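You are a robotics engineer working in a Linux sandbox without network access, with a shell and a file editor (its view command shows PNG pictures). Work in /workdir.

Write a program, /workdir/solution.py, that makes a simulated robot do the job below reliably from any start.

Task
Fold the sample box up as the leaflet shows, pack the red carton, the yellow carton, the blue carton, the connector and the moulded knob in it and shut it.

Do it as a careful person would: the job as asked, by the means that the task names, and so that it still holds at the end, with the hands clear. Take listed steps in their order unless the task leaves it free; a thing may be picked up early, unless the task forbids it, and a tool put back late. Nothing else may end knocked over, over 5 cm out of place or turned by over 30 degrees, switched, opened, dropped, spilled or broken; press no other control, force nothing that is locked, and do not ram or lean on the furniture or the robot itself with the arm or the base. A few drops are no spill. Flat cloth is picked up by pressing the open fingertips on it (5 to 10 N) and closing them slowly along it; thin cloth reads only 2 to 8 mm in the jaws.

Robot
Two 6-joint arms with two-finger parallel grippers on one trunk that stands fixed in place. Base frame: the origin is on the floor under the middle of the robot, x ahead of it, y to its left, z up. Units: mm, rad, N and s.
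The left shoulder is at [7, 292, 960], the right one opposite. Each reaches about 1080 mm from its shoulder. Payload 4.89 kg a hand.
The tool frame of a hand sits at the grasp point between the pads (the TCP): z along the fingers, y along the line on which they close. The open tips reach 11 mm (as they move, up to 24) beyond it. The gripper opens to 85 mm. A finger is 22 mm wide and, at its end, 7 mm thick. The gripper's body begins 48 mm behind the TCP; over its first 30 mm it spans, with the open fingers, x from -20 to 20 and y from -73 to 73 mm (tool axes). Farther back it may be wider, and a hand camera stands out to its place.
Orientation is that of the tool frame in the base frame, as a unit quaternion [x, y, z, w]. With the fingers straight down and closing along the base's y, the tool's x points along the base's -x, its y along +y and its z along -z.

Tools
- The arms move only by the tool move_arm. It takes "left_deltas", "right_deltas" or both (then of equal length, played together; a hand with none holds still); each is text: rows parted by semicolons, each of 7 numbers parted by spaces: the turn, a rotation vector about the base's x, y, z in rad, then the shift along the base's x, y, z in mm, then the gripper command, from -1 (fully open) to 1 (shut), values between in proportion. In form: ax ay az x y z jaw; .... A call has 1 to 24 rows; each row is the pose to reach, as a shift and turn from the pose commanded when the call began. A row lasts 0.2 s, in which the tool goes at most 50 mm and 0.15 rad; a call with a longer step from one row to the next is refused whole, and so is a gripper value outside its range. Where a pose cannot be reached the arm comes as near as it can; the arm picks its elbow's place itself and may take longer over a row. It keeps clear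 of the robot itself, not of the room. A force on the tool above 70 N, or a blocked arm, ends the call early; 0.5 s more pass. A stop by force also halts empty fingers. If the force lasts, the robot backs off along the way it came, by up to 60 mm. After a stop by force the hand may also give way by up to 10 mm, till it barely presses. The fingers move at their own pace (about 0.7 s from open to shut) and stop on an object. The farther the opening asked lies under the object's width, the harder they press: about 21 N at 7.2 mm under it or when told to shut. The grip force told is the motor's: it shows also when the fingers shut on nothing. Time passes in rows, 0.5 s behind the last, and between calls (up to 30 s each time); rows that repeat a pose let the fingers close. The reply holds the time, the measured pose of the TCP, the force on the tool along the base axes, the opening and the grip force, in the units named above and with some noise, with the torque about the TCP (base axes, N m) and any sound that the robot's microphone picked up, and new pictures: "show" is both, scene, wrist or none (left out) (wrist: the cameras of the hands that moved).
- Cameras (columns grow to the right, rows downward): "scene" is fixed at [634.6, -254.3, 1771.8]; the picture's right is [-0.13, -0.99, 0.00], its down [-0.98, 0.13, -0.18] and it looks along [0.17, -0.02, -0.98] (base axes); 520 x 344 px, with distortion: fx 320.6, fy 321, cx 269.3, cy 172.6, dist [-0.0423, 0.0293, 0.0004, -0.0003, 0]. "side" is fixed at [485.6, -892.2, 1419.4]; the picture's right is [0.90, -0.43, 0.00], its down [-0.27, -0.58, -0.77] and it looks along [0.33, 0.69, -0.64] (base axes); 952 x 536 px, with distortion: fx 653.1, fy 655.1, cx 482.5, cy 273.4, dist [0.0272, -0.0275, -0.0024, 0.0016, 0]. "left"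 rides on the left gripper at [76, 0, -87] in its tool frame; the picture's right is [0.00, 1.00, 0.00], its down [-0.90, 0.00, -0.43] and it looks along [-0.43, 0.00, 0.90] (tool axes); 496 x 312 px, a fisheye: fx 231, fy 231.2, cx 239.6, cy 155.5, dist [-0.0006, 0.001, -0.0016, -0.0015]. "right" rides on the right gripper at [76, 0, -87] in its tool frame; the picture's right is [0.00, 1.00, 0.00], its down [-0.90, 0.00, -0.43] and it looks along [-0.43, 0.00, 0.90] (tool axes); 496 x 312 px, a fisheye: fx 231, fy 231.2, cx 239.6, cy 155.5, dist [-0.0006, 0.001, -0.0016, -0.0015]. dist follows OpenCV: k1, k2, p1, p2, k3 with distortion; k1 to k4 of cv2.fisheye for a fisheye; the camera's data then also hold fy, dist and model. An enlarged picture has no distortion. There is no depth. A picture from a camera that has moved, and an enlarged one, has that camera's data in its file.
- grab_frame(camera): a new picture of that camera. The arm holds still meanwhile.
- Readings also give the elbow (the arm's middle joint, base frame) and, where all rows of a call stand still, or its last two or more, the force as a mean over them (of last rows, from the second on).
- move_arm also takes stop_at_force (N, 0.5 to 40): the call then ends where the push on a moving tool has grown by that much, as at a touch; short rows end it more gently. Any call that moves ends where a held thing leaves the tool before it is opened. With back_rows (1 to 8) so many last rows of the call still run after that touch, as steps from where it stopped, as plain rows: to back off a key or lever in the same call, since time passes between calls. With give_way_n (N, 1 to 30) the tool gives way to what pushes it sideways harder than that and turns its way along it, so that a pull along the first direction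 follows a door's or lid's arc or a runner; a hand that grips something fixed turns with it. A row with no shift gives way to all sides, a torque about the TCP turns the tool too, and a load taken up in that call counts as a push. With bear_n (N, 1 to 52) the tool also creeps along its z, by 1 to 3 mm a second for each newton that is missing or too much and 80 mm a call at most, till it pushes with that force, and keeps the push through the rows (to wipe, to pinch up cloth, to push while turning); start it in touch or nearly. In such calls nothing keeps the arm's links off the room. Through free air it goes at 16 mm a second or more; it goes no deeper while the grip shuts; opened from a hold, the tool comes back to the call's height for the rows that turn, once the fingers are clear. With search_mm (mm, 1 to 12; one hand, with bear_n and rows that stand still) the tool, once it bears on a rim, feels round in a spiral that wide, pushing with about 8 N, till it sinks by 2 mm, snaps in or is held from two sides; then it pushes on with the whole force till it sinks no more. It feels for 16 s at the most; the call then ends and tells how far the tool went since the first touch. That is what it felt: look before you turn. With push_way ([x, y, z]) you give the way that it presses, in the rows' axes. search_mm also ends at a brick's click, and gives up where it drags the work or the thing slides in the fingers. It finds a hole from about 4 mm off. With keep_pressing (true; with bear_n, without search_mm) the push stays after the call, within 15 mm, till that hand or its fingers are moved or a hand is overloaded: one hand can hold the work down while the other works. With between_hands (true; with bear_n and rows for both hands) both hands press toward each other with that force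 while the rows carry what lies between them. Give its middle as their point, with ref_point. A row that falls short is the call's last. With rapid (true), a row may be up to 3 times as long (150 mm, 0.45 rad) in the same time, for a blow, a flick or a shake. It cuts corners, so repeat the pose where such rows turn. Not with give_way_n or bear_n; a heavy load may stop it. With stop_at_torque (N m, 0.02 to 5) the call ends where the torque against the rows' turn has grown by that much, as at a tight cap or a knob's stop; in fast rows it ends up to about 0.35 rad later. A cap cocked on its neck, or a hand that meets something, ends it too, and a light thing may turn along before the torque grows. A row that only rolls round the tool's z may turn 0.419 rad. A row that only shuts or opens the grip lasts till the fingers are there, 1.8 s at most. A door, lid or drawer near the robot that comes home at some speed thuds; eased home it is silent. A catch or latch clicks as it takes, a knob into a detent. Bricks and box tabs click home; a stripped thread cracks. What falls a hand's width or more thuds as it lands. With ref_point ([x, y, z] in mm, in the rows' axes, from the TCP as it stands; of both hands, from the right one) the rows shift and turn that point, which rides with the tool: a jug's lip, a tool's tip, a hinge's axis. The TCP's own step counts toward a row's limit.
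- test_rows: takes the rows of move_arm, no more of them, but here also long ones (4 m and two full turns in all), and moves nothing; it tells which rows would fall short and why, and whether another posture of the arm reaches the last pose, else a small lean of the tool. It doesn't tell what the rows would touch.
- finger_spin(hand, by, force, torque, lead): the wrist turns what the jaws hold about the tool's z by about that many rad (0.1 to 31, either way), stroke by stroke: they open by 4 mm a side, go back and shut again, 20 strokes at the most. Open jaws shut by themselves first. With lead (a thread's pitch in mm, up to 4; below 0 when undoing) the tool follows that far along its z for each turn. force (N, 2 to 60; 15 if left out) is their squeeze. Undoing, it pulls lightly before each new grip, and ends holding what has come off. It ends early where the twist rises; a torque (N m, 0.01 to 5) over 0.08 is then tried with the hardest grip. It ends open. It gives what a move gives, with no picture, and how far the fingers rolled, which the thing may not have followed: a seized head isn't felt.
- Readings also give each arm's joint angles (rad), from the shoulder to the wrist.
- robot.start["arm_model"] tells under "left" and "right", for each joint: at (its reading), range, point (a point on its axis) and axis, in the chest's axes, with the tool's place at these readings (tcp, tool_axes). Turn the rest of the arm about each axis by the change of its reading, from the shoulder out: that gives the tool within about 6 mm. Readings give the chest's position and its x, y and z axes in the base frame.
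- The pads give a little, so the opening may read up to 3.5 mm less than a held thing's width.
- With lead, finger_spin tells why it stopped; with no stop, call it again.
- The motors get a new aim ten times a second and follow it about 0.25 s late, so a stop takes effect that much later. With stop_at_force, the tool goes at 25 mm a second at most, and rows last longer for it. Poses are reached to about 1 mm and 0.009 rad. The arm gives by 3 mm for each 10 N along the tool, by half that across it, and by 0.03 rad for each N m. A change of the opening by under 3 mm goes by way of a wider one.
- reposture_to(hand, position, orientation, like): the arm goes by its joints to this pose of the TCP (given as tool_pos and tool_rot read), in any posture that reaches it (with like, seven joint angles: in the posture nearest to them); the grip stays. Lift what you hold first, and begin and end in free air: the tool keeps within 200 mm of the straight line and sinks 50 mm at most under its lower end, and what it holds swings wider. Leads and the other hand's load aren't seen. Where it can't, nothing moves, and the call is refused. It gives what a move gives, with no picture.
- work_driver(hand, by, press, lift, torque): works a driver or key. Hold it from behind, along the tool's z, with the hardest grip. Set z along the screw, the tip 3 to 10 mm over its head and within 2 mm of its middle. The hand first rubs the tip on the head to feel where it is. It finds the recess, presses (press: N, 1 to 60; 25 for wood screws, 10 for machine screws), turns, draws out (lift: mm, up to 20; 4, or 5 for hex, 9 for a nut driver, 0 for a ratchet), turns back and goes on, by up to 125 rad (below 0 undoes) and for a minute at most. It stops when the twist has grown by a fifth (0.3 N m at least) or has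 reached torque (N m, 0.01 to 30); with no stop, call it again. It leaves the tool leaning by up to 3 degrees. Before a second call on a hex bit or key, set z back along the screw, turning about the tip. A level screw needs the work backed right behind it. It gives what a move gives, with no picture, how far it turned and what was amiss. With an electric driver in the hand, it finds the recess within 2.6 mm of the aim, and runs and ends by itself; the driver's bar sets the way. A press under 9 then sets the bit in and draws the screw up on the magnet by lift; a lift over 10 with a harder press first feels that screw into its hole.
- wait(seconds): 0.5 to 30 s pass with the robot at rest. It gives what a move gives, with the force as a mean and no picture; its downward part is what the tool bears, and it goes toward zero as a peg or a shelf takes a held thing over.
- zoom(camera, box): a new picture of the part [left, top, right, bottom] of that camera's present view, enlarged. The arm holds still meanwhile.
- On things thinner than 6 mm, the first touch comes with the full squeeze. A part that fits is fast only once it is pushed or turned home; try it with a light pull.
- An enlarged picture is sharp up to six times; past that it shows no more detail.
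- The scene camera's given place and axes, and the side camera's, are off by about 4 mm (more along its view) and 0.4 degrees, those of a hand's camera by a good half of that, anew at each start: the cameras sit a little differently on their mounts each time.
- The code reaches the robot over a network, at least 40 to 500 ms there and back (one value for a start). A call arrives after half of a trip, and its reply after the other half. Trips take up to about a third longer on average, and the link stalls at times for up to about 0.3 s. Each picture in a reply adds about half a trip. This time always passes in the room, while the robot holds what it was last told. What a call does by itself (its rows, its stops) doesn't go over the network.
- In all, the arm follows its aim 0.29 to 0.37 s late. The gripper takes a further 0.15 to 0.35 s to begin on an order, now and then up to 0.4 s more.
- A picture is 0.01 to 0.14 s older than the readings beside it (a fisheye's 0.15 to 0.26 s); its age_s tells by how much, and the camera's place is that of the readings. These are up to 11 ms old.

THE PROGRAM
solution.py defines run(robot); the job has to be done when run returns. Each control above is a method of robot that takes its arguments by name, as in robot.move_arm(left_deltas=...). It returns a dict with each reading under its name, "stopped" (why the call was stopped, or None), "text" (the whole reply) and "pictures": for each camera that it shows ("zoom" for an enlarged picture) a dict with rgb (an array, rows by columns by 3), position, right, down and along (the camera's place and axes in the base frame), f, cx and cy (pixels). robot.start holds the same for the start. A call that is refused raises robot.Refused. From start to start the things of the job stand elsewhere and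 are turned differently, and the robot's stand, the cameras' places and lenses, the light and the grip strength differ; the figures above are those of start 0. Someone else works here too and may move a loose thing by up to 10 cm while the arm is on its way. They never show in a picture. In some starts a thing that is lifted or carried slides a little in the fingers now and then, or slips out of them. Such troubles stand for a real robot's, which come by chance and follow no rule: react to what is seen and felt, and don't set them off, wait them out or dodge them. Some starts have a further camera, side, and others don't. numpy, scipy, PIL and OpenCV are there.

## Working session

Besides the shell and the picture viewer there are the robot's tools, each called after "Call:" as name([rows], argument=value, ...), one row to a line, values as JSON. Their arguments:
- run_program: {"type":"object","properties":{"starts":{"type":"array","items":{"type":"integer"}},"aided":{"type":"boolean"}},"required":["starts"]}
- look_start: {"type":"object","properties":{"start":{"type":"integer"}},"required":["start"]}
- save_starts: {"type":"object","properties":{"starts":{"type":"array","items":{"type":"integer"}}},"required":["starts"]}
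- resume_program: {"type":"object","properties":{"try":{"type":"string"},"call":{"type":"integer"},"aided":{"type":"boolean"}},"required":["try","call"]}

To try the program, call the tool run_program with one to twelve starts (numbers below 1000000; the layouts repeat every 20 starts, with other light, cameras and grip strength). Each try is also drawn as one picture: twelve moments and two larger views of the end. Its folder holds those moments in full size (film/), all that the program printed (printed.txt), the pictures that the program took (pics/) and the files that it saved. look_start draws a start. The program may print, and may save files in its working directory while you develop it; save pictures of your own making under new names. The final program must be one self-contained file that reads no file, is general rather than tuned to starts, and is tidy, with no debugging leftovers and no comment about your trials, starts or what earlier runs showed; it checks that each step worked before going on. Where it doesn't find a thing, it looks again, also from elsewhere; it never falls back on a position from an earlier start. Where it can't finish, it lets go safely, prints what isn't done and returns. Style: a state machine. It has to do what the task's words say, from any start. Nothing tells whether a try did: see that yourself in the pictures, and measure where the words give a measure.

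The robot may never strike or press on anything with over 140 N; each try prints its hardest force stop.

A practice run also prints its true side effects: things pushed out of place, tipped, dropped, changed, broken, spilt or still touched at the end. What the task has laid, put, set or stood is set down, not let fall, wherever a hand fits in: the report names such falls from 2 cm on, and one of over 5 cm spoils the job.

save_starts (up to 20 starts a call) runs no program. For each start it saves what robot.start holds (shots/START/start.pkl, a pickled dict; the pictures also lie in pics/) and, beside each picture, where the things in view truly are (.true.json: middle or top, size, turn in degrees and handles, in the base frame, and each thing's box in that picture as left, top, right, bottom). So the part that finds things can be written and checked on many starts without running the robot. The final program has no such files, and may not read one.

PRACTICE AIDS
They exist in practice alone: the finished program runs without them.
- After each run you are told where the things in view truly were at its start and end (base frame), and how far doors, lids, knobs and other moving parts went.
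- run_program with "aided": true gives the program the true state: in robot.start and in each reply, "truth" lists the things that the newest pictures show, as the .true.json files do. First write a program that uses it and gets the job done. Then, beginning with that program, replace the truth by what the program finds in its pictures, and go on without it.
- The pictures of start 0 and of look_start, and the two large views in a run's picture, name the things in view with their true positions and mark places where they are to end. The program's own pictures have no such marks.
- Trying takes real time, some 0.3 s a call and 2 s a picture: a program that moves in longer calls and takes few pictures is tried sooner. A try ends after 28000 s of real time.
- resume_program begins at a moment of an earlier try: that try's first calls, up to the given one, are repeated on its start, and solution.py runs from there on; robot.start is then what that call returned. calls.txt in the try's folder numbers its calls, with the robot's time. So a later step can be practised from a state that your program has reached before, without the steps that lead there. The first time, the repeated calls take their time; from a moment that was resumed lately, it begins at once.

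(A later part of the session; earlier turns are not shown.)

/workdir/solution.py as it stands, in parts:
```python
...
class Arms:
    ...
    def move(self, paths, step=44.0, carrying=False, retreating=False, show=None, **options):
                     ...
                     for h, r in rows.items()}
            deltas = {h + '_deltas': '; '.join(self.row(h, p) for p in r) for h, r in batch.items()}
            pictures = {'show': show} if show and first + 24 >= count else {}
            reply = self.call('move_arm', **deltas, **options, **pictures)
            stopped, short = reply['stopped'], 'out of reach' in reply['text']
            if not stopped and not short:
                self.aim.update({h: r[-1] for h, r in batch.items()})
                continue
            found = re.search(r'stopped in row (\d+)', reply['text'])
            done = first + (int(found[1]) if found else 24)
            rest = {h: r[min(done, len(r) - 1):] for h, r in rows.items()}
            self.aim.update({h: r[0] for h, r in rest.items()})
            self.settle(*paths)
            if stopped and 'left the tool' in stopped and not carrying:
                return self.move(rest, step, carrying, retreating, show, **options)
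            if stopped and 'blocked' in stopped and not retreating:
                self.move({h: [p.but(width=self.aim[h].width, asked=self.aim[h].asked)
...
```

```bash
cd /workdir && cp solution_056.py solution.py; rm -rf src_062; cp -r src src_062; for s in 621 622 626 633; do echo == $s; grep -B6 -A9 'not in the jaws' runs/062_start$s/log.txt | sed 's/  */ /g; s/| Ls.*//; s/| seen.*//; s/stopped in row/ROW/; s/the force on the tool.*//' | grep -E 'fit|SETBACK|^[0-9]+ move' | cut -c1-140 | head -8; grep -A14 'not in the jaws' runs/062_start$s/log.txt | grep ' fit ' | sed 's/  */ /g' | cut -c1-140| tail -2; done
```

```text
== 621
## 161 fit v56 q0.41 yellow carton [ 706.6 -372.2 739.8] size (42, 30, 17) err [ 1.6 -3.2] 0 tilt 0
162 move t 549.6 r p[ 708.3 -372.1 802.7] F[-0.1 -1.1 0.6] w50.5 q6 -96 
## 162 fit v57 q0.54 yellow carton [ 705.2 -368.4 739.8] size (42, 30, 17) err [0.2 0.6] -1 tilt 0
163 move t 551.9 r p[ 704.4 -367.8 764.5] F[0.6 0. 0. ] w50.5 q6 -94 
164 move t 554.0 r p[ 705.2 -369.5 744.2] F[-0.9 -0.3 -0.6] w50.5 q6 -94 
165 move t 556.3 r p[ 705.4 -369.4 742.5] F[ 0.5 -0.6 0.5] w0.0 q6 -94 
## SETBACK Setback('the yellow carton is not in the jaws') [1769, 1552, 1456]
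166 move t 558.2 r p[ 705.4 -369.3 744.2] F[ 0.4 -0.2 0.8] w42.1 q6 -94 
## 171 fit v60 q0.73 red carton [ 651.4 -122. 742.8] size (42, 30, 17) err [0.4 1. ] 0 tilt 0
## 172 fit v62 q0.54 yellow carton [ 635.7 -310.3 739.8] size (42, 30, 17) err [-0.3 -0.3] 1 tilt 0
== 622
## 170 fit v58 q0.66 yellow carton [916.2 305.2 739.7] size (42, 30, 17) err [0.2 0.2] 1 tilt 0
171 move t 509.3 l p[911.9 304.1 804.7] F[ 0.6 -0.1 0. ] w50.8 q6 19 
## 171 fit v59 q0.65 yellow carton [916. 305.7 739.7] size (42, 30, 17) err [-0. 0.7] 1 tilt 0
172 move t 511.1 l p[917.9 307.4 763.5] F[ 0.1 0.6 -0.2] w50.1 q6 19 
173 move t 512.8 l p[917.8 306.5 744.4] F[ 0.5 -0.5 -0.3] w50.1 q6 19 
174 move t 514.6 l p[917.6 306.4 742.8] F[ 0.3 -0.1 -0.4] w0.1 q6 19 
## SETBACK Setback('the yellow carton is not in the jaws') [1769, 1552, 1456]
175 move t 516.2 l p[917.6 306.5 744.4] F[-0.2 -0.8 -0.3] w42.0 q6 19 
## 180 fit v62 q0.70 red carton [617.7 279.3 742.7] size (42, 30, 17) err [0.7 0.3] 1 tilt 0
## 181 fit v64 q0.67 yellow carton [872.2 270.3 739.7] size (42, 30, 17) err [ 0.2 -0.7] 1 tilt 0
== 626
## 271 fit v132 q0.63 moulded knob [850.6 13.1 739.3] size (32, 32, 16) err [-0.4 -0.9] 0 tilt 0
272 move t 787.3 r p[849.7 13. 800.3] F[-0.7 -0.1 0. ] w52.5 q6 -10 
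## 272 fit v133 q0.57 moulded knob [850.2 13.8 739.3] size (32, 32, 16) err [-0.8 -0.2] 0 tilt 0
273 move t 789.3 r p[850.3 13.4 762.6] F[-0.4 -0.1 0.1] w52.5 q6 -10 
274 move t 791.0 r p[849.2 13.4 744.2] F[-0.6 -0.4 -0.1] w52.5 q6 -10 
275 move t 792.9 r p[849.3 13.4 743.2] F[-0.9 0. 0.1] w0.0 q6 -10 
## SETBACK Setback('the moulded knob is not in the jaws') [1769, 1552, 1456]
276 move t 794.6 r p[850.4 13.1 744.4] F[-0.7 0.2 0.7] w43.8 q6 -10 
## 281 fit v138 q0.73 yellow carton [ 652. -174.1 742.3] size (42, 30, 17) err [ 1. -0.1] 0 tilt 0
## 281 fit v140 q0.52 blue carton [ 650.6 -222.9 742.3] size (42, 30, 17) err [0.6 0.1] -1 tilt 0
== 633
## 130 fit v44 q0.70 red carton [ 785.4 -448.9 739.7] size (42, 30, 17) err [ 0.4 -0.9] -1 tilt 0
131 move t 389.1 r p[ 783.5 -450.3 802. ] F[0.3 0.1 0.1] w49.5 q6 27 
## 131 fit v45 q0.64 red carton [ 785.1 -449.3 739.7] size (42, 30, 17) err [ 0.1 -1.3] -1 tilt 0
132 move t 390.8 r p[ 785.6 -447.8 765.4] F[0.4 0.4 0.5] w49.5 q6 27 
133 move t 392.5 r p[ 786.8 -449.7 744.8] F[ 0.5 -0.3 0.7] w49.5 q6 27 
134 move t 394.2 r p[ 786.7 -449.8 743.1] F[0.5 0.1 0.2] w0.0 q6 27 
## SETBACK Setback('the red carton is not in the jaws') [1769, 1552, 1456]
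135 move t 395.8 r p[ 786.6 -449.9 743.9] F[0.2 1.2 0.1] w41.4 q6 27 
## 140 fit v48 q0.54 red carton [ 700.3 -494.4 739.7] size (42, 30, 17) err [-0.7 -0.4] 0 tilt 0
## 141 fit v49 q0.71 red carton [ 700.6 -494.7 739.7] size (42, 30, 17) err [-0.4 -0.7] 0 tilt 0
```

```bash
cd /workdir && f(){ sed 's/  */ /g; s/| Ls.*//; s/| seen.*//; s/stopped in row/ROW/; s/the force on the tool changed.*//' ; }; awk '/INJECT drop red/{p=1} /INJECT drop yellow/{p=0} p' runs/062_start624/log.txt | f | grep -E 'fit v|ROW|SETBACK.*stopped' | cut -c1-150 | head -50; echo; for x in "621 yellow" "627 moulded"; do set -- $x; awk "/INJECT drop $2/{p=1} p" runs/062_start$1/log.txt | f | grep -v search | head -26 | cut -c1-130; echo; done
```

```text
## 151 fit v52 q0.56 red carton [ 666.2 -324.9 739.7] size (30, 17, 42) err [1.2 0.1] 86 tilt 90
153 move t 452.3 r p[ 667.1 -326.1 781.7] F[-0.1 0.9 2.3] w0.0 q6 -94 ROW 9 (right hand): 
## 159 fit v55 q0.59 red carton [ 667.7 -346.2 739.7] size (30, 17, 42) err [ 0.7 -0.2] -86 tilt 90
161 move t 475.0 r p[ 668.7 -345.1 781.7] F[-0.2 -0.1 0.6] w0.0 q6 -96 ROW 10 (right hand): 
## 167 fit v58 q0.55 red carton [ 670.2 -357.2 739.7] size (30, 17, 42) err [ 1.2 -0.2] -86 tilt 90
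169 move t 497.7 r p[ 670. -357.3 781.9] F[0.1 1. 0.4] w0.0 q6 -97 ROW 9 (right hand): 
## 175 fit v61 q0.60 red carton [ 672.1 -363.5 739.7] size (30, 17, 42) err [0.1 0.5] -90 tilt 90
177 move t 520.3 r p[ 671.1 -363.4 781.7] F[ 0.3 -0.5 0.8] w0.0 q6 -98 ROW 9 (right hand): 
## 183 fit v64 q0.61 red carton [ 673.7 -375.3 739.7] size (30, 17, 42) err [ 0.7 -0.3] -86 tilt 90
185 move t 543.0 r p[ 675.3 -375.1 781.7] F[0.5 0.3 0.6] w0.0 q6 -98 ROW 9 (right hand): 
## 191 fit v67 q0.59 red carton [ 674.6 -383.7 739.7] size (30, 17, 42) err [ 0.6 -0.7] -86 tilt 90
193 move t 565.6 r p[ 674.1 -383.6 781.8] F[-0.5 0.3 0. ] w0.0 q6 -99 ROW 9 (right hand): 
## 199 fit v70 q0.64 red carton [ 677. -392.6 739.7] size (30, 17, 42) err [ 1. -0.6] -87 tilt 90
201 move t 588.4 r p[ 679.2 -393.6 782. ] F[ 0. -0.4 1. ] w0.0 q6 -100 ROW 9 (right hand): 
## 207 fit v73 q0.61 red carton [ 677.8 -397.9 739.7] size (30, 17, 42) err [0.8 0.1] -86 tilt 90
209 move t 610.9 r p[ 677.6 -399. 781.8] F[0.7 0.5 1.1] w0.2 q6 -101 ROW 9 (right hand): 
210 move t 612.2 r p[ 678. -402.4 781.6] F[0.1 0.1 2.3] w0.2 q6 -101 ROW 4 (right hand): the force on the tool passed its limit at 70 N (the readings 
## SETBACK Setback('ROW 4 (right hand): the force on the tool passed its limit at 70 N (the readings are from after the stop); the commanded pose is n
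## 215 fit v76 q0.59 red carton [ 677.4 -401.1 739.7] size (30, 17, 42) err [ 0.4 -0.1] 90 tilt 90
217 move t 633.4 r p[ 677.9 -401.5 781.7] F[ 0.3 -0.3 1.9] w0.0 q6 -101 ROW 9 (right hand): 
## 223 fit v79 q0.61 red carton [ 679.6 -408.1 739.7] size (30, 17, 42) err [ 0.6 -0.1] -86 tilt 90
225 move t 656.2 r p[ 679.3 -407.6 781.8] F[-0.1 0.8 0.3] w0.0 q6 -101 ROW 9 (right hand): 
## 231 fit v82 q0.62 red carton [ 681.7 -420.4 739.7] size (30, 17, 42) err [ 0.7 -0.4] -88 tilt 90
233 move t 679.2 r p[ 682.8 -420.5 781.9] F[-0.3 1. 1. ] w0.0 q6 -102 ROW 9 (right hand): 
## 239 fit v85 q0.72 red carton [ 684.4 -458. 739.7] size (42, 30, 17) err [ 0.4 -1. ] 0 tilt 180
## 240 fit v86 q0.75 red carton [ 683.6 -459.2 739.7] size (42, 30, 17) err [-0.4 -2.2] 0 tilt 180
247 move t 716.6 r p[ 651.4 -167.3 746.1] F[0. 0. 0.9] w29.3 q6 -79 ROW 8 (right hand): 
## 252 fit v89 q0.75 red carton [ 651.6 -170.3 742.7] size (42, 30, 17) err [0.6 0.7] 0 tilt 180
## 253 fit v91 q0.60 yellow carton [ 949.8 -558.3 739.7] size (42, 30, 17) err [ 0.8 -0.3] 0 tilt 0
## 254 fit v92 q0.63 yellow carton [ 949.3 -558.3 739.7] size (42, 30, 17) err [ 0.3 -0.3] 0 tilt 0

## INJECT drop yellow carton row 8 of 12 [-68.8 10. 56. ]
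177 move t 592.4 r p[ 656.6 -205.3 797.5] F[ 0.2 -0.6 0.2] w42.2 q6 -83 
178 move t 595.0 r p[ 657.2 -206.2 795.7] F[ 0. 0.8 -0.1] w0.2 q6 -84 
## SETBACK Setback('injected drop') [1769, 1562, 1803, 1466, 1818]
179 move t 597.1 r p[ 657.2 -206.2 796.4] F[ 1. -0.9 0.8] w41.4 q6 -84 
180 move t 599.0 r p[ 658.5 -206.2 841.3] F[ 0.4 -0.7 -0.5] w41.4 q6 -84 
181 move t 600.5 l p[430.9 183.6 998.6] F[ 0.3 -0.1 0.3] w0.0 q6 15 r p[ 658. -204.4 916.4] F[0.4 0. 0.9] w41.4 q6 -83 
## ---- call 181 t600 pack
182 move t 604.5 l p[567.8 -64.2 916.1] F[-0.2 0.3 -1. ] w0.0 q6 -37 r p[ 568.4 -280.2 915.2] F[-0.2 -0.4 -1. ] w0.1 q6 -69 
## 182 look v64 q0.67 err [ 0.2 -0.7] 0.4 z739.8 
183 move t 609.4 l p[428.4 182.3 999. ] F[ 0. -0.4 0.4] w0.0 q6 15 
184 move t 612.8 r p[ 643. -184. 936.] F[ 0.2 -0.1 0.5] w60.2 q6 -12 
## 184 fit v66 q0.74 red carton [ 651.3 -122.1 742.8] size (42, 30, 17) err [0.3 0.9] 0 tilt 0
185 move t 616.0 r p[ 605.9 -314. 938. ] F[-1.6 -0.1 0. ] w60.2 q6 -14 
## 185 fit v68 q0.58 yellow carton [ 663.1 -224. 742.8] size (42, 30, 17) err [3.1 2. ] -1 tilt 0
186 move t 621.1 r p[ 662.3 -223.8 807.7] F[-0.3 -0.4 0.6] w49.9 q6 -86 
## 186 fit v69 q0.62 yellow carton [ 659.9 -221.2 742.8] size (42, 30, 17) err [-0.1 4.8] 0 tilt 0
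187 move t 623.1 r p[ 660.9 -222.6 792.3] F[ 0.2 -1. -0.7] w39.8 q6 -87 
188 move t 626.3 r p[ 659.7 -220.7 746.3] F[ 0.2 0.1 -0.7] w39.8 q6 -87 
189 move t 628.9 r p[ 659.8 -220.5 746.4] F[ 1.1 -0.8 0.7] w29.6 q6 -87 
190 move t 630.9 r p[ 654. -171.6 776.2] F[ 0.9 -0.6 -0.7] w29.6 q6 -80 
191 move t 632.4 r p[ 652.5 -171.7 769.6] F[0.6 0.2 0.2] w29.6 q6 -80 
192 move t 635.1 r p[ 651.3 -172.6 746.2] F[ 0. -0.3 0.8] w29.6 q6 -80 ROW 7 (right hand): 
193 move t 637.5 r p[ 651.3 -172.6 745.9] F[-0.1 -0.1 0.1] w38.4 q6 -80 
194 move t 639.4 r p[ 649.7 -172.4 917.4] F[ 0.1 -0.1 0.1] w38.4 q6 -80 
## ---- call 194 t639 pack

## INJECT drop moulded knob row 8 of 10 [-40. -22. 56.]
269 move t 785.1 r p[ 697.8 -233.6 796.4] F[ 0.7 -0.1 -0.3] w44.4 q6 6 
270 move t 787.5 r p[ 697.7 -233.4 794.4] F[-0.3 0. 0.3] w0.1 q6 6 
## SETBACK Setback('injected drop') [1769, 1562, 1803, 1466, 1818]
271 move t 789.2 r p[ 698. -232.6 795.1] F[0.7 0.4 0.3] w44.1 q6 6 
272 move t 790.7 r p[ 699. -230.2 839.1] F[0.4 0.3 0.8] w44.1 q6 6 
273 move t 792.1 l p[ 418. 164.4 1051.7] F[-0.6 0.4 -0.6] w0.0 q6 18 r p[ 699.2 -232.2 916.3] F[ 0.1 -0.9 -0.4] w44.1 q6 6 
## ---- call 273 t792 pack
274 move t 795.8 l p[574.1 -85.8 918.3] F[-0.1 -0.4 -0.3] w0.0 q6 -36 r p[ 572.8 -301.2 915.6] F[-0.9 0.5 -0.1] w0.3 q6 -72 
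## 274 look v128 q0.77 err [ 0.1 -1.1] -0.1 z739.8 
275 move t 800.0 l p[ 417.6 165.9 1057.9] F[-0.3 -1.3 0.5] w0.0 q6 18 
276 move t 803.2 r p[ 647.4 -203.4 936.5] F[ 0. 0.2 -0.7] w60.8 q6 -12 
## 276 fit v130 q0.78 red carton [ 658.6 -142.7 742.8] size (42, 30, 17) err [1.6 1.3] 0 tilt 180
## 276 fit v132 q0.83 yellow carton [ 657.4 -193.3 742.8] size (42, 30, 17) err [1.4 0.7] -1 tilt 0
## 276 fit v134 q0.68 blue carton [ 657.9 -240.3 742.8] size (42, 30, 17) err [0.9 0.7] -1 tilt 0
## 276 fit v136 q0.43 connector [ 706.4 -163.6 742.8] size (46, 18, 17) err [5.4 1.4] 2 tilt 90
277 move t 806.7 r p[843.8 -54. 936.5] F[-0.1 0.2 0.8] w60.8 q6 -9 
278 move t 811.2 l p[ 419.5 164.3 1053.7] F[-0.6 -0.5 0.6] w0.0 q6 18 r p[ 483.8 -477.2 980.4] F[-0.3 0.2 -0.2] w60.8 q6 -26 
280 move t 815.0 r p[ 675.2 -238.6 936.9] F[ 0.5 -0.2 -0.3] w60.8 q6 -12 
## 280 fit v140 q0.46 moulded knob [ 702.4 -224.8 742.8] size (32, 32, 16) err [2.4 0.2] 0 tilt 0
281 move t 818.1 r p[ 704.7 -224.4 806.7] F[-0.3 -0.5 -0.2] w41.7 q6 5 
## 281 fit v141 q0.46 moulded knob [ 699.6 -224.6 742.8] size (32, 32, 16) err [-0.4 0.4] 0 tilt 0
282 move t 819.9 r p[ 698. -223.8 791.4] F[ 0.7 -0.3 -0.1] w41.7 q6 6 
283 move t 822.6 r p[ 698.2 -224.9 748.5] F[ 0.5 -0.7 -0.3] w41.7 q6 6 
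284 move t 824.5 r p[ 699.5 -224.7 748.3] F[ 1. -0.4 -0.2] w31.5 q6 6 
285 move t 826.1 r p[ 698.3 -233.4 778.5] F[-0.1 1. -0.5] w31.5 q6 6 
```

```bash
cd /workdir && ls && cmp solution.py solution_056.py && echo same && wc -l src/*.py && cat mk.sh && diff -rq src src_062
```

```text
b.sh
br.sh
bx.sh
dev
lg.sh
mk.sh
pics
runs
shots
solution.py
solution_056.py
src
src_041
src_042
src_044
src_047
src_055
src_056
src_059
src_062
start0
summ.py
same
  795 src/job.py
  120 src/model.py
  278 src/motion.py
  115 src/paths.py
  354 src/vision.py
 1662 total
#!/bin/bash
cd /workdir; cat "$@" > solution.py; python3 -c "import ast;ast.parse(open('solution.py').read())"
```

```bash
cd /workdir && cat src/job.py | sed -n 1,420p
```

```text
# ---------------------------------------------------------------- the job

USUAL_HEIGHT = 750.0
# How far the middle of the floor lies from the table's front edge while these parts are folded.
FOR_SIDES, FOR_FRONT, FOR_LID, FOR_BACK = 10.0, 92.0, 160.0, 82.0
EARS = [('ear', s, end) for s in (1, -1) for end in (-1, 1)]
# For the front ears and the back ones: how far they are bent, for how many seconds, and what they spring back to.
# A back ear that stands out would jam the back wall.
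EAR_BENDS = {-1: (155, 2, 80), 1: (170, 4, 88)}
# Where each thing goes in the box: u, v and the turn of its length.
SLOTS = {'red carton': (49, 20, 0), 'yellow carton': (0, 20, 0), 'blue carton': (-49, 20, 0),
         'connector': (28, -23, 0), 'moulded knob': (-40, -22, 90)}
# The part of the floor that the lid's flaps leave free.
FREE_FLOOR = [(-77, -49), (77, -49), (77, 56), (-77, 56)]


class Job:
    """Each state looks, checks how far its step has got, does the next piece of it and names the next state."""

    def __init__(self, robot):
        self.arms, self.scene = Arms(robot), robot.start['pictures']['scene']
        self.mounts = {camera: np.zeros(6) for camera in MOUNT_SPREAD}
        ahead = self.scene['along'] * (USUAL_HEIGHT - self.scene['position'][2]) / self.scene['along'][2]
        self.box = Box(self.scene['position'] + ahead, 0)
        self.edge = Frame(self.box.origin - 200 * level(heading(self.box.origin)), heading(self.box.origin) - 90)
        self.ends = (-300, 300)
        (self.near, self.far), self.first_poses = HANDS, dict(self.arms.aim)
        self.things, self.set_down, self.tries, self.missed = {}, set(), Counter(), None
        self.unsure, self.station, self.last_look, self.doubted, self.pinches = [], 0.0, None, None, 0

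    # ------------------------------------------------------------ getting about

    @property
    def table(self):
        return self.box.origin[2]

    @property
    def outward(self):
        return self.edge.yaw - 90

    @property
    def headroom(self):
        return max(self.table + 110, self.box.corners()[:, 2].max() + 45)

    def side(self, hand):
        """The side of the box, along its u, on which this hand works."""
        return int(np.sign(self.edge.way(1 if hand == 'right' else -1, 0) @ self.box.way(1, 0)))

    def hand_at(self, s):
        return next(hand for hand in HANDS if self.side(hand) == s)

    def lift(self, *hands):
        self.arms.move({h: [self.above(h, self.arms.aim[h])] for h in hands})
        self.arms.settle(*hands)

    def go(self, goals, look=False):
        """Brings each hand over the work and down to its pose. With look, returns what their cameras see there."""
        self.arms.move({h: [self.above(h, self.arms.aim[h]), self.above(h, pose)] + [pose] * 3
                        for h, pose in goals.items()}, show='wrist' if look else None)
        self.arms.settle(*goals)
        return [self.view(h, self.arms.reading['pictures'][h]) for h in goals] if look else None

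    def reaching(self, hand, pose):
        """The pose, leaning toward the shoulder if the arm needs it."""
        return self.arms.within_reach(hand, lambda lean: [pose.but(lean=pose.lean + lean)],
                                      self.arms.homeward(hand, pose.tip))[0]

    def above(self, hand, pose):
        return self.reaching(hand, pose.raised(self.headroom))

    def aside(self, hand):
        """A pose that leaves the work free: the one in which the hand began, drawn in toward its shoulder."""
        pose = self.first_poses[hand]
        spare = max(0, apart(pose.tip, self.arms.base[hand]) - 440)
        return pose.shifted(spare * self.arms.homeward(hand, pose.tip)).but(width=self.arms.aim[hand].width)

    def lookout(self, hand, target, spin=0):
        way = self.outward + (-70 if hand == 'left' else 70)
        tip = [*(target + 115 * level(way))[:2], max(self.table + 160, self.headroom)]
        pose = self.reaching(hand, Pose(tip, way + spin))
        return pose.shifted(max(0, self.arms.stretch(hand, [pose]) - REACH) * self.arms.homeward(hand, pose.tip))

    def let_go(self):
        """Sets down what a hand holds, opens it and draws both hands back."""
        arms = self.arms
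        for hand in HANDS:
            arms.settle(hand)
            pose = arms.aim[hand]
            if pose.asked < pose.width - 2:
                if arms.width(hand) > 2 and arms.bearing(hand) < 5:
                    arms.move({hand: [pose.but(tip=[*pose.tip[:2], self.table + 2])]}, step=4, stop_at_force=6)
                arms.move({hand: [arms.aim[hand].but(width=pose.width + (12 if pose.width > 12 else 44))] * 4})
            if pose.tip[2] < self.table + 60:
                distance = 45 + 0.6 * np.linalg.norm(pose.lean)
                arms.move({hand: [arms.aim[hand].shifted(-distance * pose.R[:, 2])]}, step=20)
        self.lift(*HANDS)

    # ------------------------------------------------------------ looking

    def view(self, camera, picture=None):
        picture = picture or self.arms.call('grab_frame', camera=camera)['pictures'][camera]
        top = grid(self.edge, np.arange(self.ends[0] + 20, self.ends[1] - 20, 15.0), np.arange(15, 430, 15.0))
        return View(camera, picture, self.mounts[camera], top.reshape(-1, 3))

    def overview(self):
        self.go({h: self.aside(h) for h in HANDS})
        return self.view('scene')

    def look(self):
        """Finds the box and the angles of its creases with both hand cameras."""
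        if self.last_look == self.arms.calls:
            return self.box
        for attempt in range(2):
            corners = self.box.corners()
            target = (corners.min(0) + corners.max(0)) / 2
            views = self.go({h: self.lookout(h, target) for h in HANDS}, look=True)
            box, share = read_box(views, self.box, self.unsure)
            if share > 0.36:
                self.place_box(box)
                self.unsure, self.last_look = [], self.arms.calls
                return box
            self.place_box(search_box(self.overview(), self.box, 200, trust=0.12)[1])
        raise Setback('the box is not to be seen')

    def place_box(self, box):
        """Notes where the box is, and with it the things that lie in it."""
        for name in filter(self.is_inside, SIZES):
            thing = self.things[name]
            self.things[name] = thing.at(Frame(box.point(*self.box.local(thing.origin)),
                                               thing.yaw + box.yaw - self.box.yaw))
        self.box = box

    def approach(self, goals):
        """Goes to poses just off the box and makes sure that it is still there."""
        views, doubted, self.doubted = self.go(goals, look=True), self.doubted, None
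        if has_moved(views, self.box) and not (doubted and apart(doubted.origin, self.box.origin) < 3):
            self.doubted = self.box
            raise Setback('the box seems to have moved')

    def expect(self, folds):
        """Notes the angles that a step should leave, to be checked at the next look."""
        self.box, self.unsure = self.box.folded(folds), list(dict.fromkeys(self.unsure + list(folds)))

    def find_things(self, views, names):
        places = grid(self.edge, np.arange(self.ends[0] + 10, self.ends[1] - 10, 4.0), np.arange(8, 480, 4.0))
        for name in names:
            score, thing = max((search_thing(view, name, places) for view in views), key=lambda found: found[0])
            self.things.pop(name, None)
            if score > 0.12:
                self.things[name] = thing

    def look_at(self, hand, name):
        """Finds a thing with a hand's camera, near where it was or else anywhere on the table."""
        for attempt in range(2):
            if name in self.things:
                place, steps = self.things[name].origin, np.arange(-140, 141, 4.0)
                if self.spot(self.view_over(hand, place), name, grid(Frame(place, 0), steps, steps)):
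                    return self.things[name]
            self.find_things([self.overview()], [name])
        raise Setback(f'the {name} is not to be seen')

    def view_over(self, hand, place):
        way = self.arms.homeward(hand, place)
        over = Pose(place + 30 * way, heading(way), width=60).raised(self.headroom + 20)
        return self.go({hand: self.reaching(hand, over)}, look=True)[0]

    def spot(self, view, name, places):
        """Whether the view shows the thing among the places. If so it is noted, on the table or on the box's floor."""
        score, thing = search_thing(view, name, places)
        if score < 0.22:
            self.things.pop(name)
            return False
        origin = [*thing.origin[:2], self.table + CARD * (self.box.beyond_floor(thing.origin) < 0)]
        self.things[name] = fit_thing(view, thing.at(Frame(origin, thing.yaw)), 5)[1]
        return True

    # ------------------------------------------------------------ states: getting ready

    def find(self):
        """Finds the blank, the table's edges and the things in the scene camera's picture."""
        view = self.overview()
        score, box = search_box(view, self.box, 400)
        if score < 0.6:
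            raise Setback('the blank is not to be seen')
        self.box = fit_box([view], box, height=40, reaches=(5, 3, 3))[0]
        self.near, self.far = sorted(HANDS, key=lambda h: apart(self.arms.base[h], self.box.origin))
        self.edge = Frame(self.box.origin, heading(self.box.origin) - 90)
        self.edge = find_edge([view], self.edge, np.arange(-50, 51, 1.5), np.arange(-300, 301, 8.0),
                              np.arange(-330, -40, 3.0))[1]

        self.go({self.near: self.reaching(self.near, Pose(self.box.point(0, 0, 40), self.outward))})
        self.arms.press([self.near], 8, depth=80)
        height = self.arms.pose(self.near).tip[2] - CARD
        self.lift(self.near)
        self.box, self.edge = (Box(view.onto_table(self.box.origin, height), self.box.yaw),
                               Frame(view.onto_table(self.edge.origin, height), self.edge.yaw))
        self.ends = (find_side(view, self.edge, -1), find_side(view, self.edge, 1))
        return 'calibrate'

    def calibrate(self):
        """Uses the flat blank to find how the cameras sit on their mounts, then finds the edge and the things."""
        middle = self.box.point(0, 40)
        views = [view for spin in (-75, 0, 75)
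                 for view in self.go({h: self.lookout(h, middle, spin * self.side(h)) for h in HANDS}, look=True)]
        scene, mounts = self.overview(), dict(self.mounts)
        box, share = fit_box(views + [scene], fit_box(views, self.box)[0], mounts=mounts, reaches=(8, 5, 3, 3))
        if share < 0.6:
            return 'find'
        self.box, self.mounts = box, mounts
        strength, self.edge = find_edge(views, self.edge, np.arange(-3, 3.1, 0.25), np.arange(-260, 261, 5.0),
                                        np.arange(-25, 25, 1.0))
        if strength < 0.2:
            return 'find'
        self.find_things([scene] + views[2:4], SIZES)
        self.last_look = self.arms.calls
        return 'make_room'

    def plan_drag(self, along):
        """The best way for the blank to this place along the edge: its cost, its frames and the things in its way."""
        goal, outline = Frame(self.edge.point(along, FOR_SIDES), self.edge.yaw), Box((0, 0, 0), 0).corners()
        later = [Frame(goal.point(0, v), goal.yaw) for v in (40, FOR_FRONT - FOR_SIDES + 5)]
        stretch = apart(self.arms.base[self.far], later[-1].origin)
        # The wrists, leaning out over the sides, need room toward the trunk and within the table's right end.
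        cramped = max(0, 310 - min(goal.point(313 * s, -47)[0] for s in (1, -1))) + max(0, along + 353 - self.ends[1])
        plans = []
        for lead in (1.0, 0.4, 2.5):
            frames = route(self.box, goal, wrap(goal.yaw - self.box.yaw), lead)
            gaps = {name: clearance(outline, np.concatenate([f.local(thing.footprint()) for f in frames + later]))
                    for name, thing in self.things.items()}
            depth = [self.edge.local(f.origin + outline @ f.R.T)[:, 1].max() for f in frames]
            cost = (sum(np.interp(gap, [6, 7, 25], [120, 25, 0]) for gap in gaps.values())
                    + 0.02 * max(0, stretch - 865) ** 2 + 0.1 * apart(goal.origin, self.box.origin)
                    + 5 * max(0, max(depth) - max(420, depth[0])) + 15 * cramped)
            plans.append((cost, frames, frames + later, [name for name, gap in gaps.items() if gap < 7]))
        return min(plans, key=lambda plan: plan[0])

    def make_room(self):
        """Chooses the place at the table's edge, moves things out of the blank's way and drags it there."""
        self.look()
        alongs = np.arange(self.ends[0] + 150, self.ends[1] - 150, 10.0)
        _, frames, swept, blocking = min(map(self.plan_drag, alongs), key=lambda plan: plan[0])
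        if blocking:
            self.put_aside(blocking[0], np.concatenate([self.box.at(frame).corners() for frame in swept]))
            return 'make_room'
        self.station = self.edge.local(frames[-1].origin)[0]
        self.drag(frames)
        return 'sides'

    def drag(self, frames):
        """Slides the flat blank along the frames with two fingertips pressed on it, as far as they stay on the table.
        Each presses on its back ear or, where it does not reach that, further forward."""
        arms, start, paths = self.arms, self.box, {}
        # The fingertips go further than the blank is to go, as they slip on the card.
        first = start.point(0, 84)
        ahead = [Frame(first + 1.1 * (f.point(0, 84) - first), start.yaw + 1.2 * wrap(f.yaw - start.yaw))
                 for f in frames]
        for hand in HANDS:
            s = self.side(hand)
            for u, v in ((106, 0), (106, -40), (106, -70), (106, -170), (50, -214)):
                path = lambda lean: [Pose(f.point(u * s, v, CARD + 8), heading(f.way(s, 0)), lean) for f in ahead]
                paths[hand] = arms.within_reach(hand, path, arms.homeward(hand, start.origin), 36)
                if arms.stretch(hand, paths[hand]) <= REACH:
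                    break
        count = next((k for k in range(2, len(frames))
                      if min(self.edge.local(path[k].tip)[1] for path in paths.values()) < 10), len(frames))
        self.approach({h: path[0].shifted(UP * 45) for h, path in paths.items()})
        arms.move({h: path[:1] for h, path in paths.items()})
        arms.press(HANDS, 20)
        self.box = start.at(frames[count - 1])
        arms.move({h: path[1:count] for h, path in paths.items()}, step=10, bear_n=20, push_way=[0, 0, -1])
        self.lift(*HANDS)

    def carry(self, goal, height=0):
        """Takes the box by a raised wall to the goal, sliding it or this high over the table."""
        arms, hand, box = self.arms, self.near, self.box
        if self.pinches > 4:
            return self.press_wall()
        if box.locked:
            grip = Pose(box.point(0, -60.7, 14 if height else 25), box.yaw, width=9, asked=0)
            over = grip.but(width=26)
        else:
            hand = max((self.near, self.far), key=lambda h: box.folds['side', self.side(h)] > 60)
            grip = Pose(box.point(86.5 * self.side(hand), 0, 10), box.yaw - 90, width=3, asked=0)
            over = Pose(box.point(92 * self.side(hand), 0, 10), box.yaw - 90, width=32)
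        spin = wrap(goal.yaw - box.yaw)
        ways = [(flip, route(box, goal, turned)) for flip in (0, 180)
                for turned in ([spin] if abs(spin) < 150 else [spin, spin - 360 * np.sign(spin)])]
        poses = lambda flip, frames: [grip.but(facing=grip.facing + flip).carried(box, frame) for frame in frames]
        flip, frames = min(ways, key=lambda way: np.abs(np.unwrap([arms.roll(hand, p) for p in poses(*way)],
                                                                  period=360)).max())
        path, over = poses(flip, frames), over.but(facing=over.facing + flip)
        self.approach({hand: over.raised(self.table + 62), OTHER[hand]: self.aside(OTHER[hand])})
        self.pinches += box.locked
        arms.move({hand: [over] + path[:1] * 4})
        if abs(arms.width(hand) - grip.width) > 0.3 * grip.width + 1:
            raise Setback('the wall is not in the jaws')
        self.place_box(box.at(goal))
        # Lifted, the box is held tilted so that its lid stays clear of the table.
        arms.move({hand: [p.but(lean=frame.way(0, -4 if height else 0)).shifted(UP * height)
                          for p, frame in zip(path, frames)]}, carrying=True)
        arms.move({hand: [path[-1].shifted(UP * height / 7), path[-1]] + [path[-1].but(width=over.width)] * 4}, step=10)
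        self.lift(hand)

    def press_wall(self):
        """Presses the top of the locked front wall down, as each grip on that wall eases it up a little."""
        box, hand = self.box, self.near
        thumb = self.reaching(hand, Pose(box.point(0, -61, 52), heading(box.way(0, 1))))
        self.approach({hand: thumb.shifted(UP * 40), self.far: self.aside(self.far)})
        self.arms.move({hand: [thumb] * 2})
        self.arms.settle(hand)
        # The arm gives outward under load; aiming inward keeps the box from tipping.
        self.arms.move({hand: [thumb.shifted(box.way(0, 7, -28))]}, step=2, stop_at_force=30)
        self.pinches = 0
        self.arms.move({hand: [thumb]})
        self.lift(hand)

    def in_place(self, distance, slack, turned=0):
        """Whether the box lies at this distance from the edge; if it does not, it is brought there."""
        goal = Frame(self.edge.point(self.station, distance), self.edge.yaw + turned)
        across, along, _ = np.abs(goal.local(self.box.origin))
        spin = wrap(goal.yaw - self.box.yaw)
        if across < 35 and along + 2 * abs(spin) < slack:
            return True
        if max(self.box.folds['side', s] for s in (1, -1)) > 60:
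            self.carry(goal)
        else:
            self.drag(route(self.box, goal, spin))
        return False

    # ------------------------------------------------------------ states: folding

    def holder(self, hand, v):
        """A shut hand that leans to its own side and holds the box down."""
        s = self.side(hand)
        return self.reaching(hand, Pose(self.box.point(25 * s, v, 9), self.outward, self.box.way(25 * s, 0)))

    def hold_down(self, hand, pose):
        self.arms.move({hand: [pose] * 2})
        self.arms.press([hand], 38, keep=True)

    def hold_wall(self, hand):
        """Pinches the front wall with a hand that stands open over it."""
        box, s = self.box, self.side(hand)
        self.pinches += 1
        self.arms.move({hand: [wall_pinch(box, s, 31, 30)] + [wall_pinch(box, s, 31, 9, 0)] * 4})
        if not 4 < self.arms.width(hand) < 14:
            raise Setback('the front wall is not in the jaws')

    def plan_sweep(self, hand, panel, alongs, **path):
        """A way round with a flap that keeps the wrist off its shoulder and the fingers off the table's edge."""
        rim = grid(self.edge, np.arange(*self.ends, 4.0), [0, 8, 16]).reshape(-1, 3)
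        for along in alongs:
            for degrees in range(0, 21, 2):
                hover, arc, off = sweep_path(self.box, panel, along, aside=self.edge.way(0, degrees), **path)
                if min(apart(pose.wrist, self.arms.base[hand]) for pose in arc) > CLOSEST:
                    break
            if min(pose.gap(rim) for pose in arc) > 8:
                break
        return hover, arc, off

    def sweep(self, hand, hold, panel, leaves, seconds, **path):
        """One hand holds the box down; the other lifts an overhanging flap, bends it over and keeps it there."""
        hover, arc, off = self.plan_sweep(hand, panel, **path)
        self.approach({OTHER[hand]: hold.shifted(UP * 45), hand: hover})
        self.hold_down(OTHER[hand], hold)
        self.expect({panel: leaves})
        self.arms.move({hand: arc})
        self.arms.call('wait', seconds=seconds)
        self.arms.move({hand: off + [off[-1].raised(self.table + 70)]})
        self.lift(*HANDS)

    def sides(self):
        box = self.look()
        flat = [h for h in (self.near, self.far) if box.folds['side', self.side(h)] < 62]
        if not flat:
            return 'ears'
        if self.in_place(FOR_SIDES, 11):
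            hand = flat[0]
            self.sweep(hand, self.holder(OTHER[hand], 32), ('side', self.side(hand)), leaves=77, seconds=5,
                       alongs=(-47, -51, -55), top=147, facing=self.outward)
        return 'sides'

    def ears(self):
        box, arms = self.look(), self.arms
        straight = [ear for ear in EARS if box.folds[ear] < 55]
        if not straight:
            return 'front_wall'
        s = straight[0][1]
        hand = self.hand_at(s)
        ears, hold = [ear for ear in straight if ear[1] == s], self.holder(OTHER[hand], 26)
        paths = [arms.within_reach(hand, lambda lean: ear_path(box, s, end, EAR_BENDS[end][0], lean),
                                   arms.homeward(hand, box.origin)) for _, _, end in ears]
        over = lambda pose: pose.raised(self.table + 70)
        self.approach({OTHER[hand]: hold.shifted(UP * 45), hand: over(paths[0][0])})
        self.hold_down(OTHER[hand], hold)
        for ear, path in zip(ears, paths):
            _, seconds, leaves = EAR_BENDS[ear[2]]
            self.expect({ear: leaves})
            arms.move({hand: [over(path[0])] + path[:-3]})
            arms.call('wait', seconds=seconds)
            arms.move({hand: path[-3:] + [over(path[-1])]})
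        self.lift(*HANDS)
        return 'ears'

    def front_wall(self):
        """Raises the front wall, rolls the inner wall over the ears and presses its tabs into their slots."""
        box, arms = self.look(), self.arms
        if box.locked:
            return 'turn_round'
        if not self.in_place(FOR_FRONT, 15):
            return 'front_wall'

        # The holder keeps a side wall upright, so that its ear stops the front wall.
        def side_pinch(hand, u, z, width, asked=None):
            s = self.side(hand)
            return Pose(box.point(u * s, 12, z), self.outward, box.way(2.5 * s, 0), width, asked)

        holder = self.far if arms.stretch(self.far, [side_pinch(self.far, 92, 7, 3)]) < REACH + 8 else self.near
        hand, s = OTHER[holder], -self.side(holder)
```

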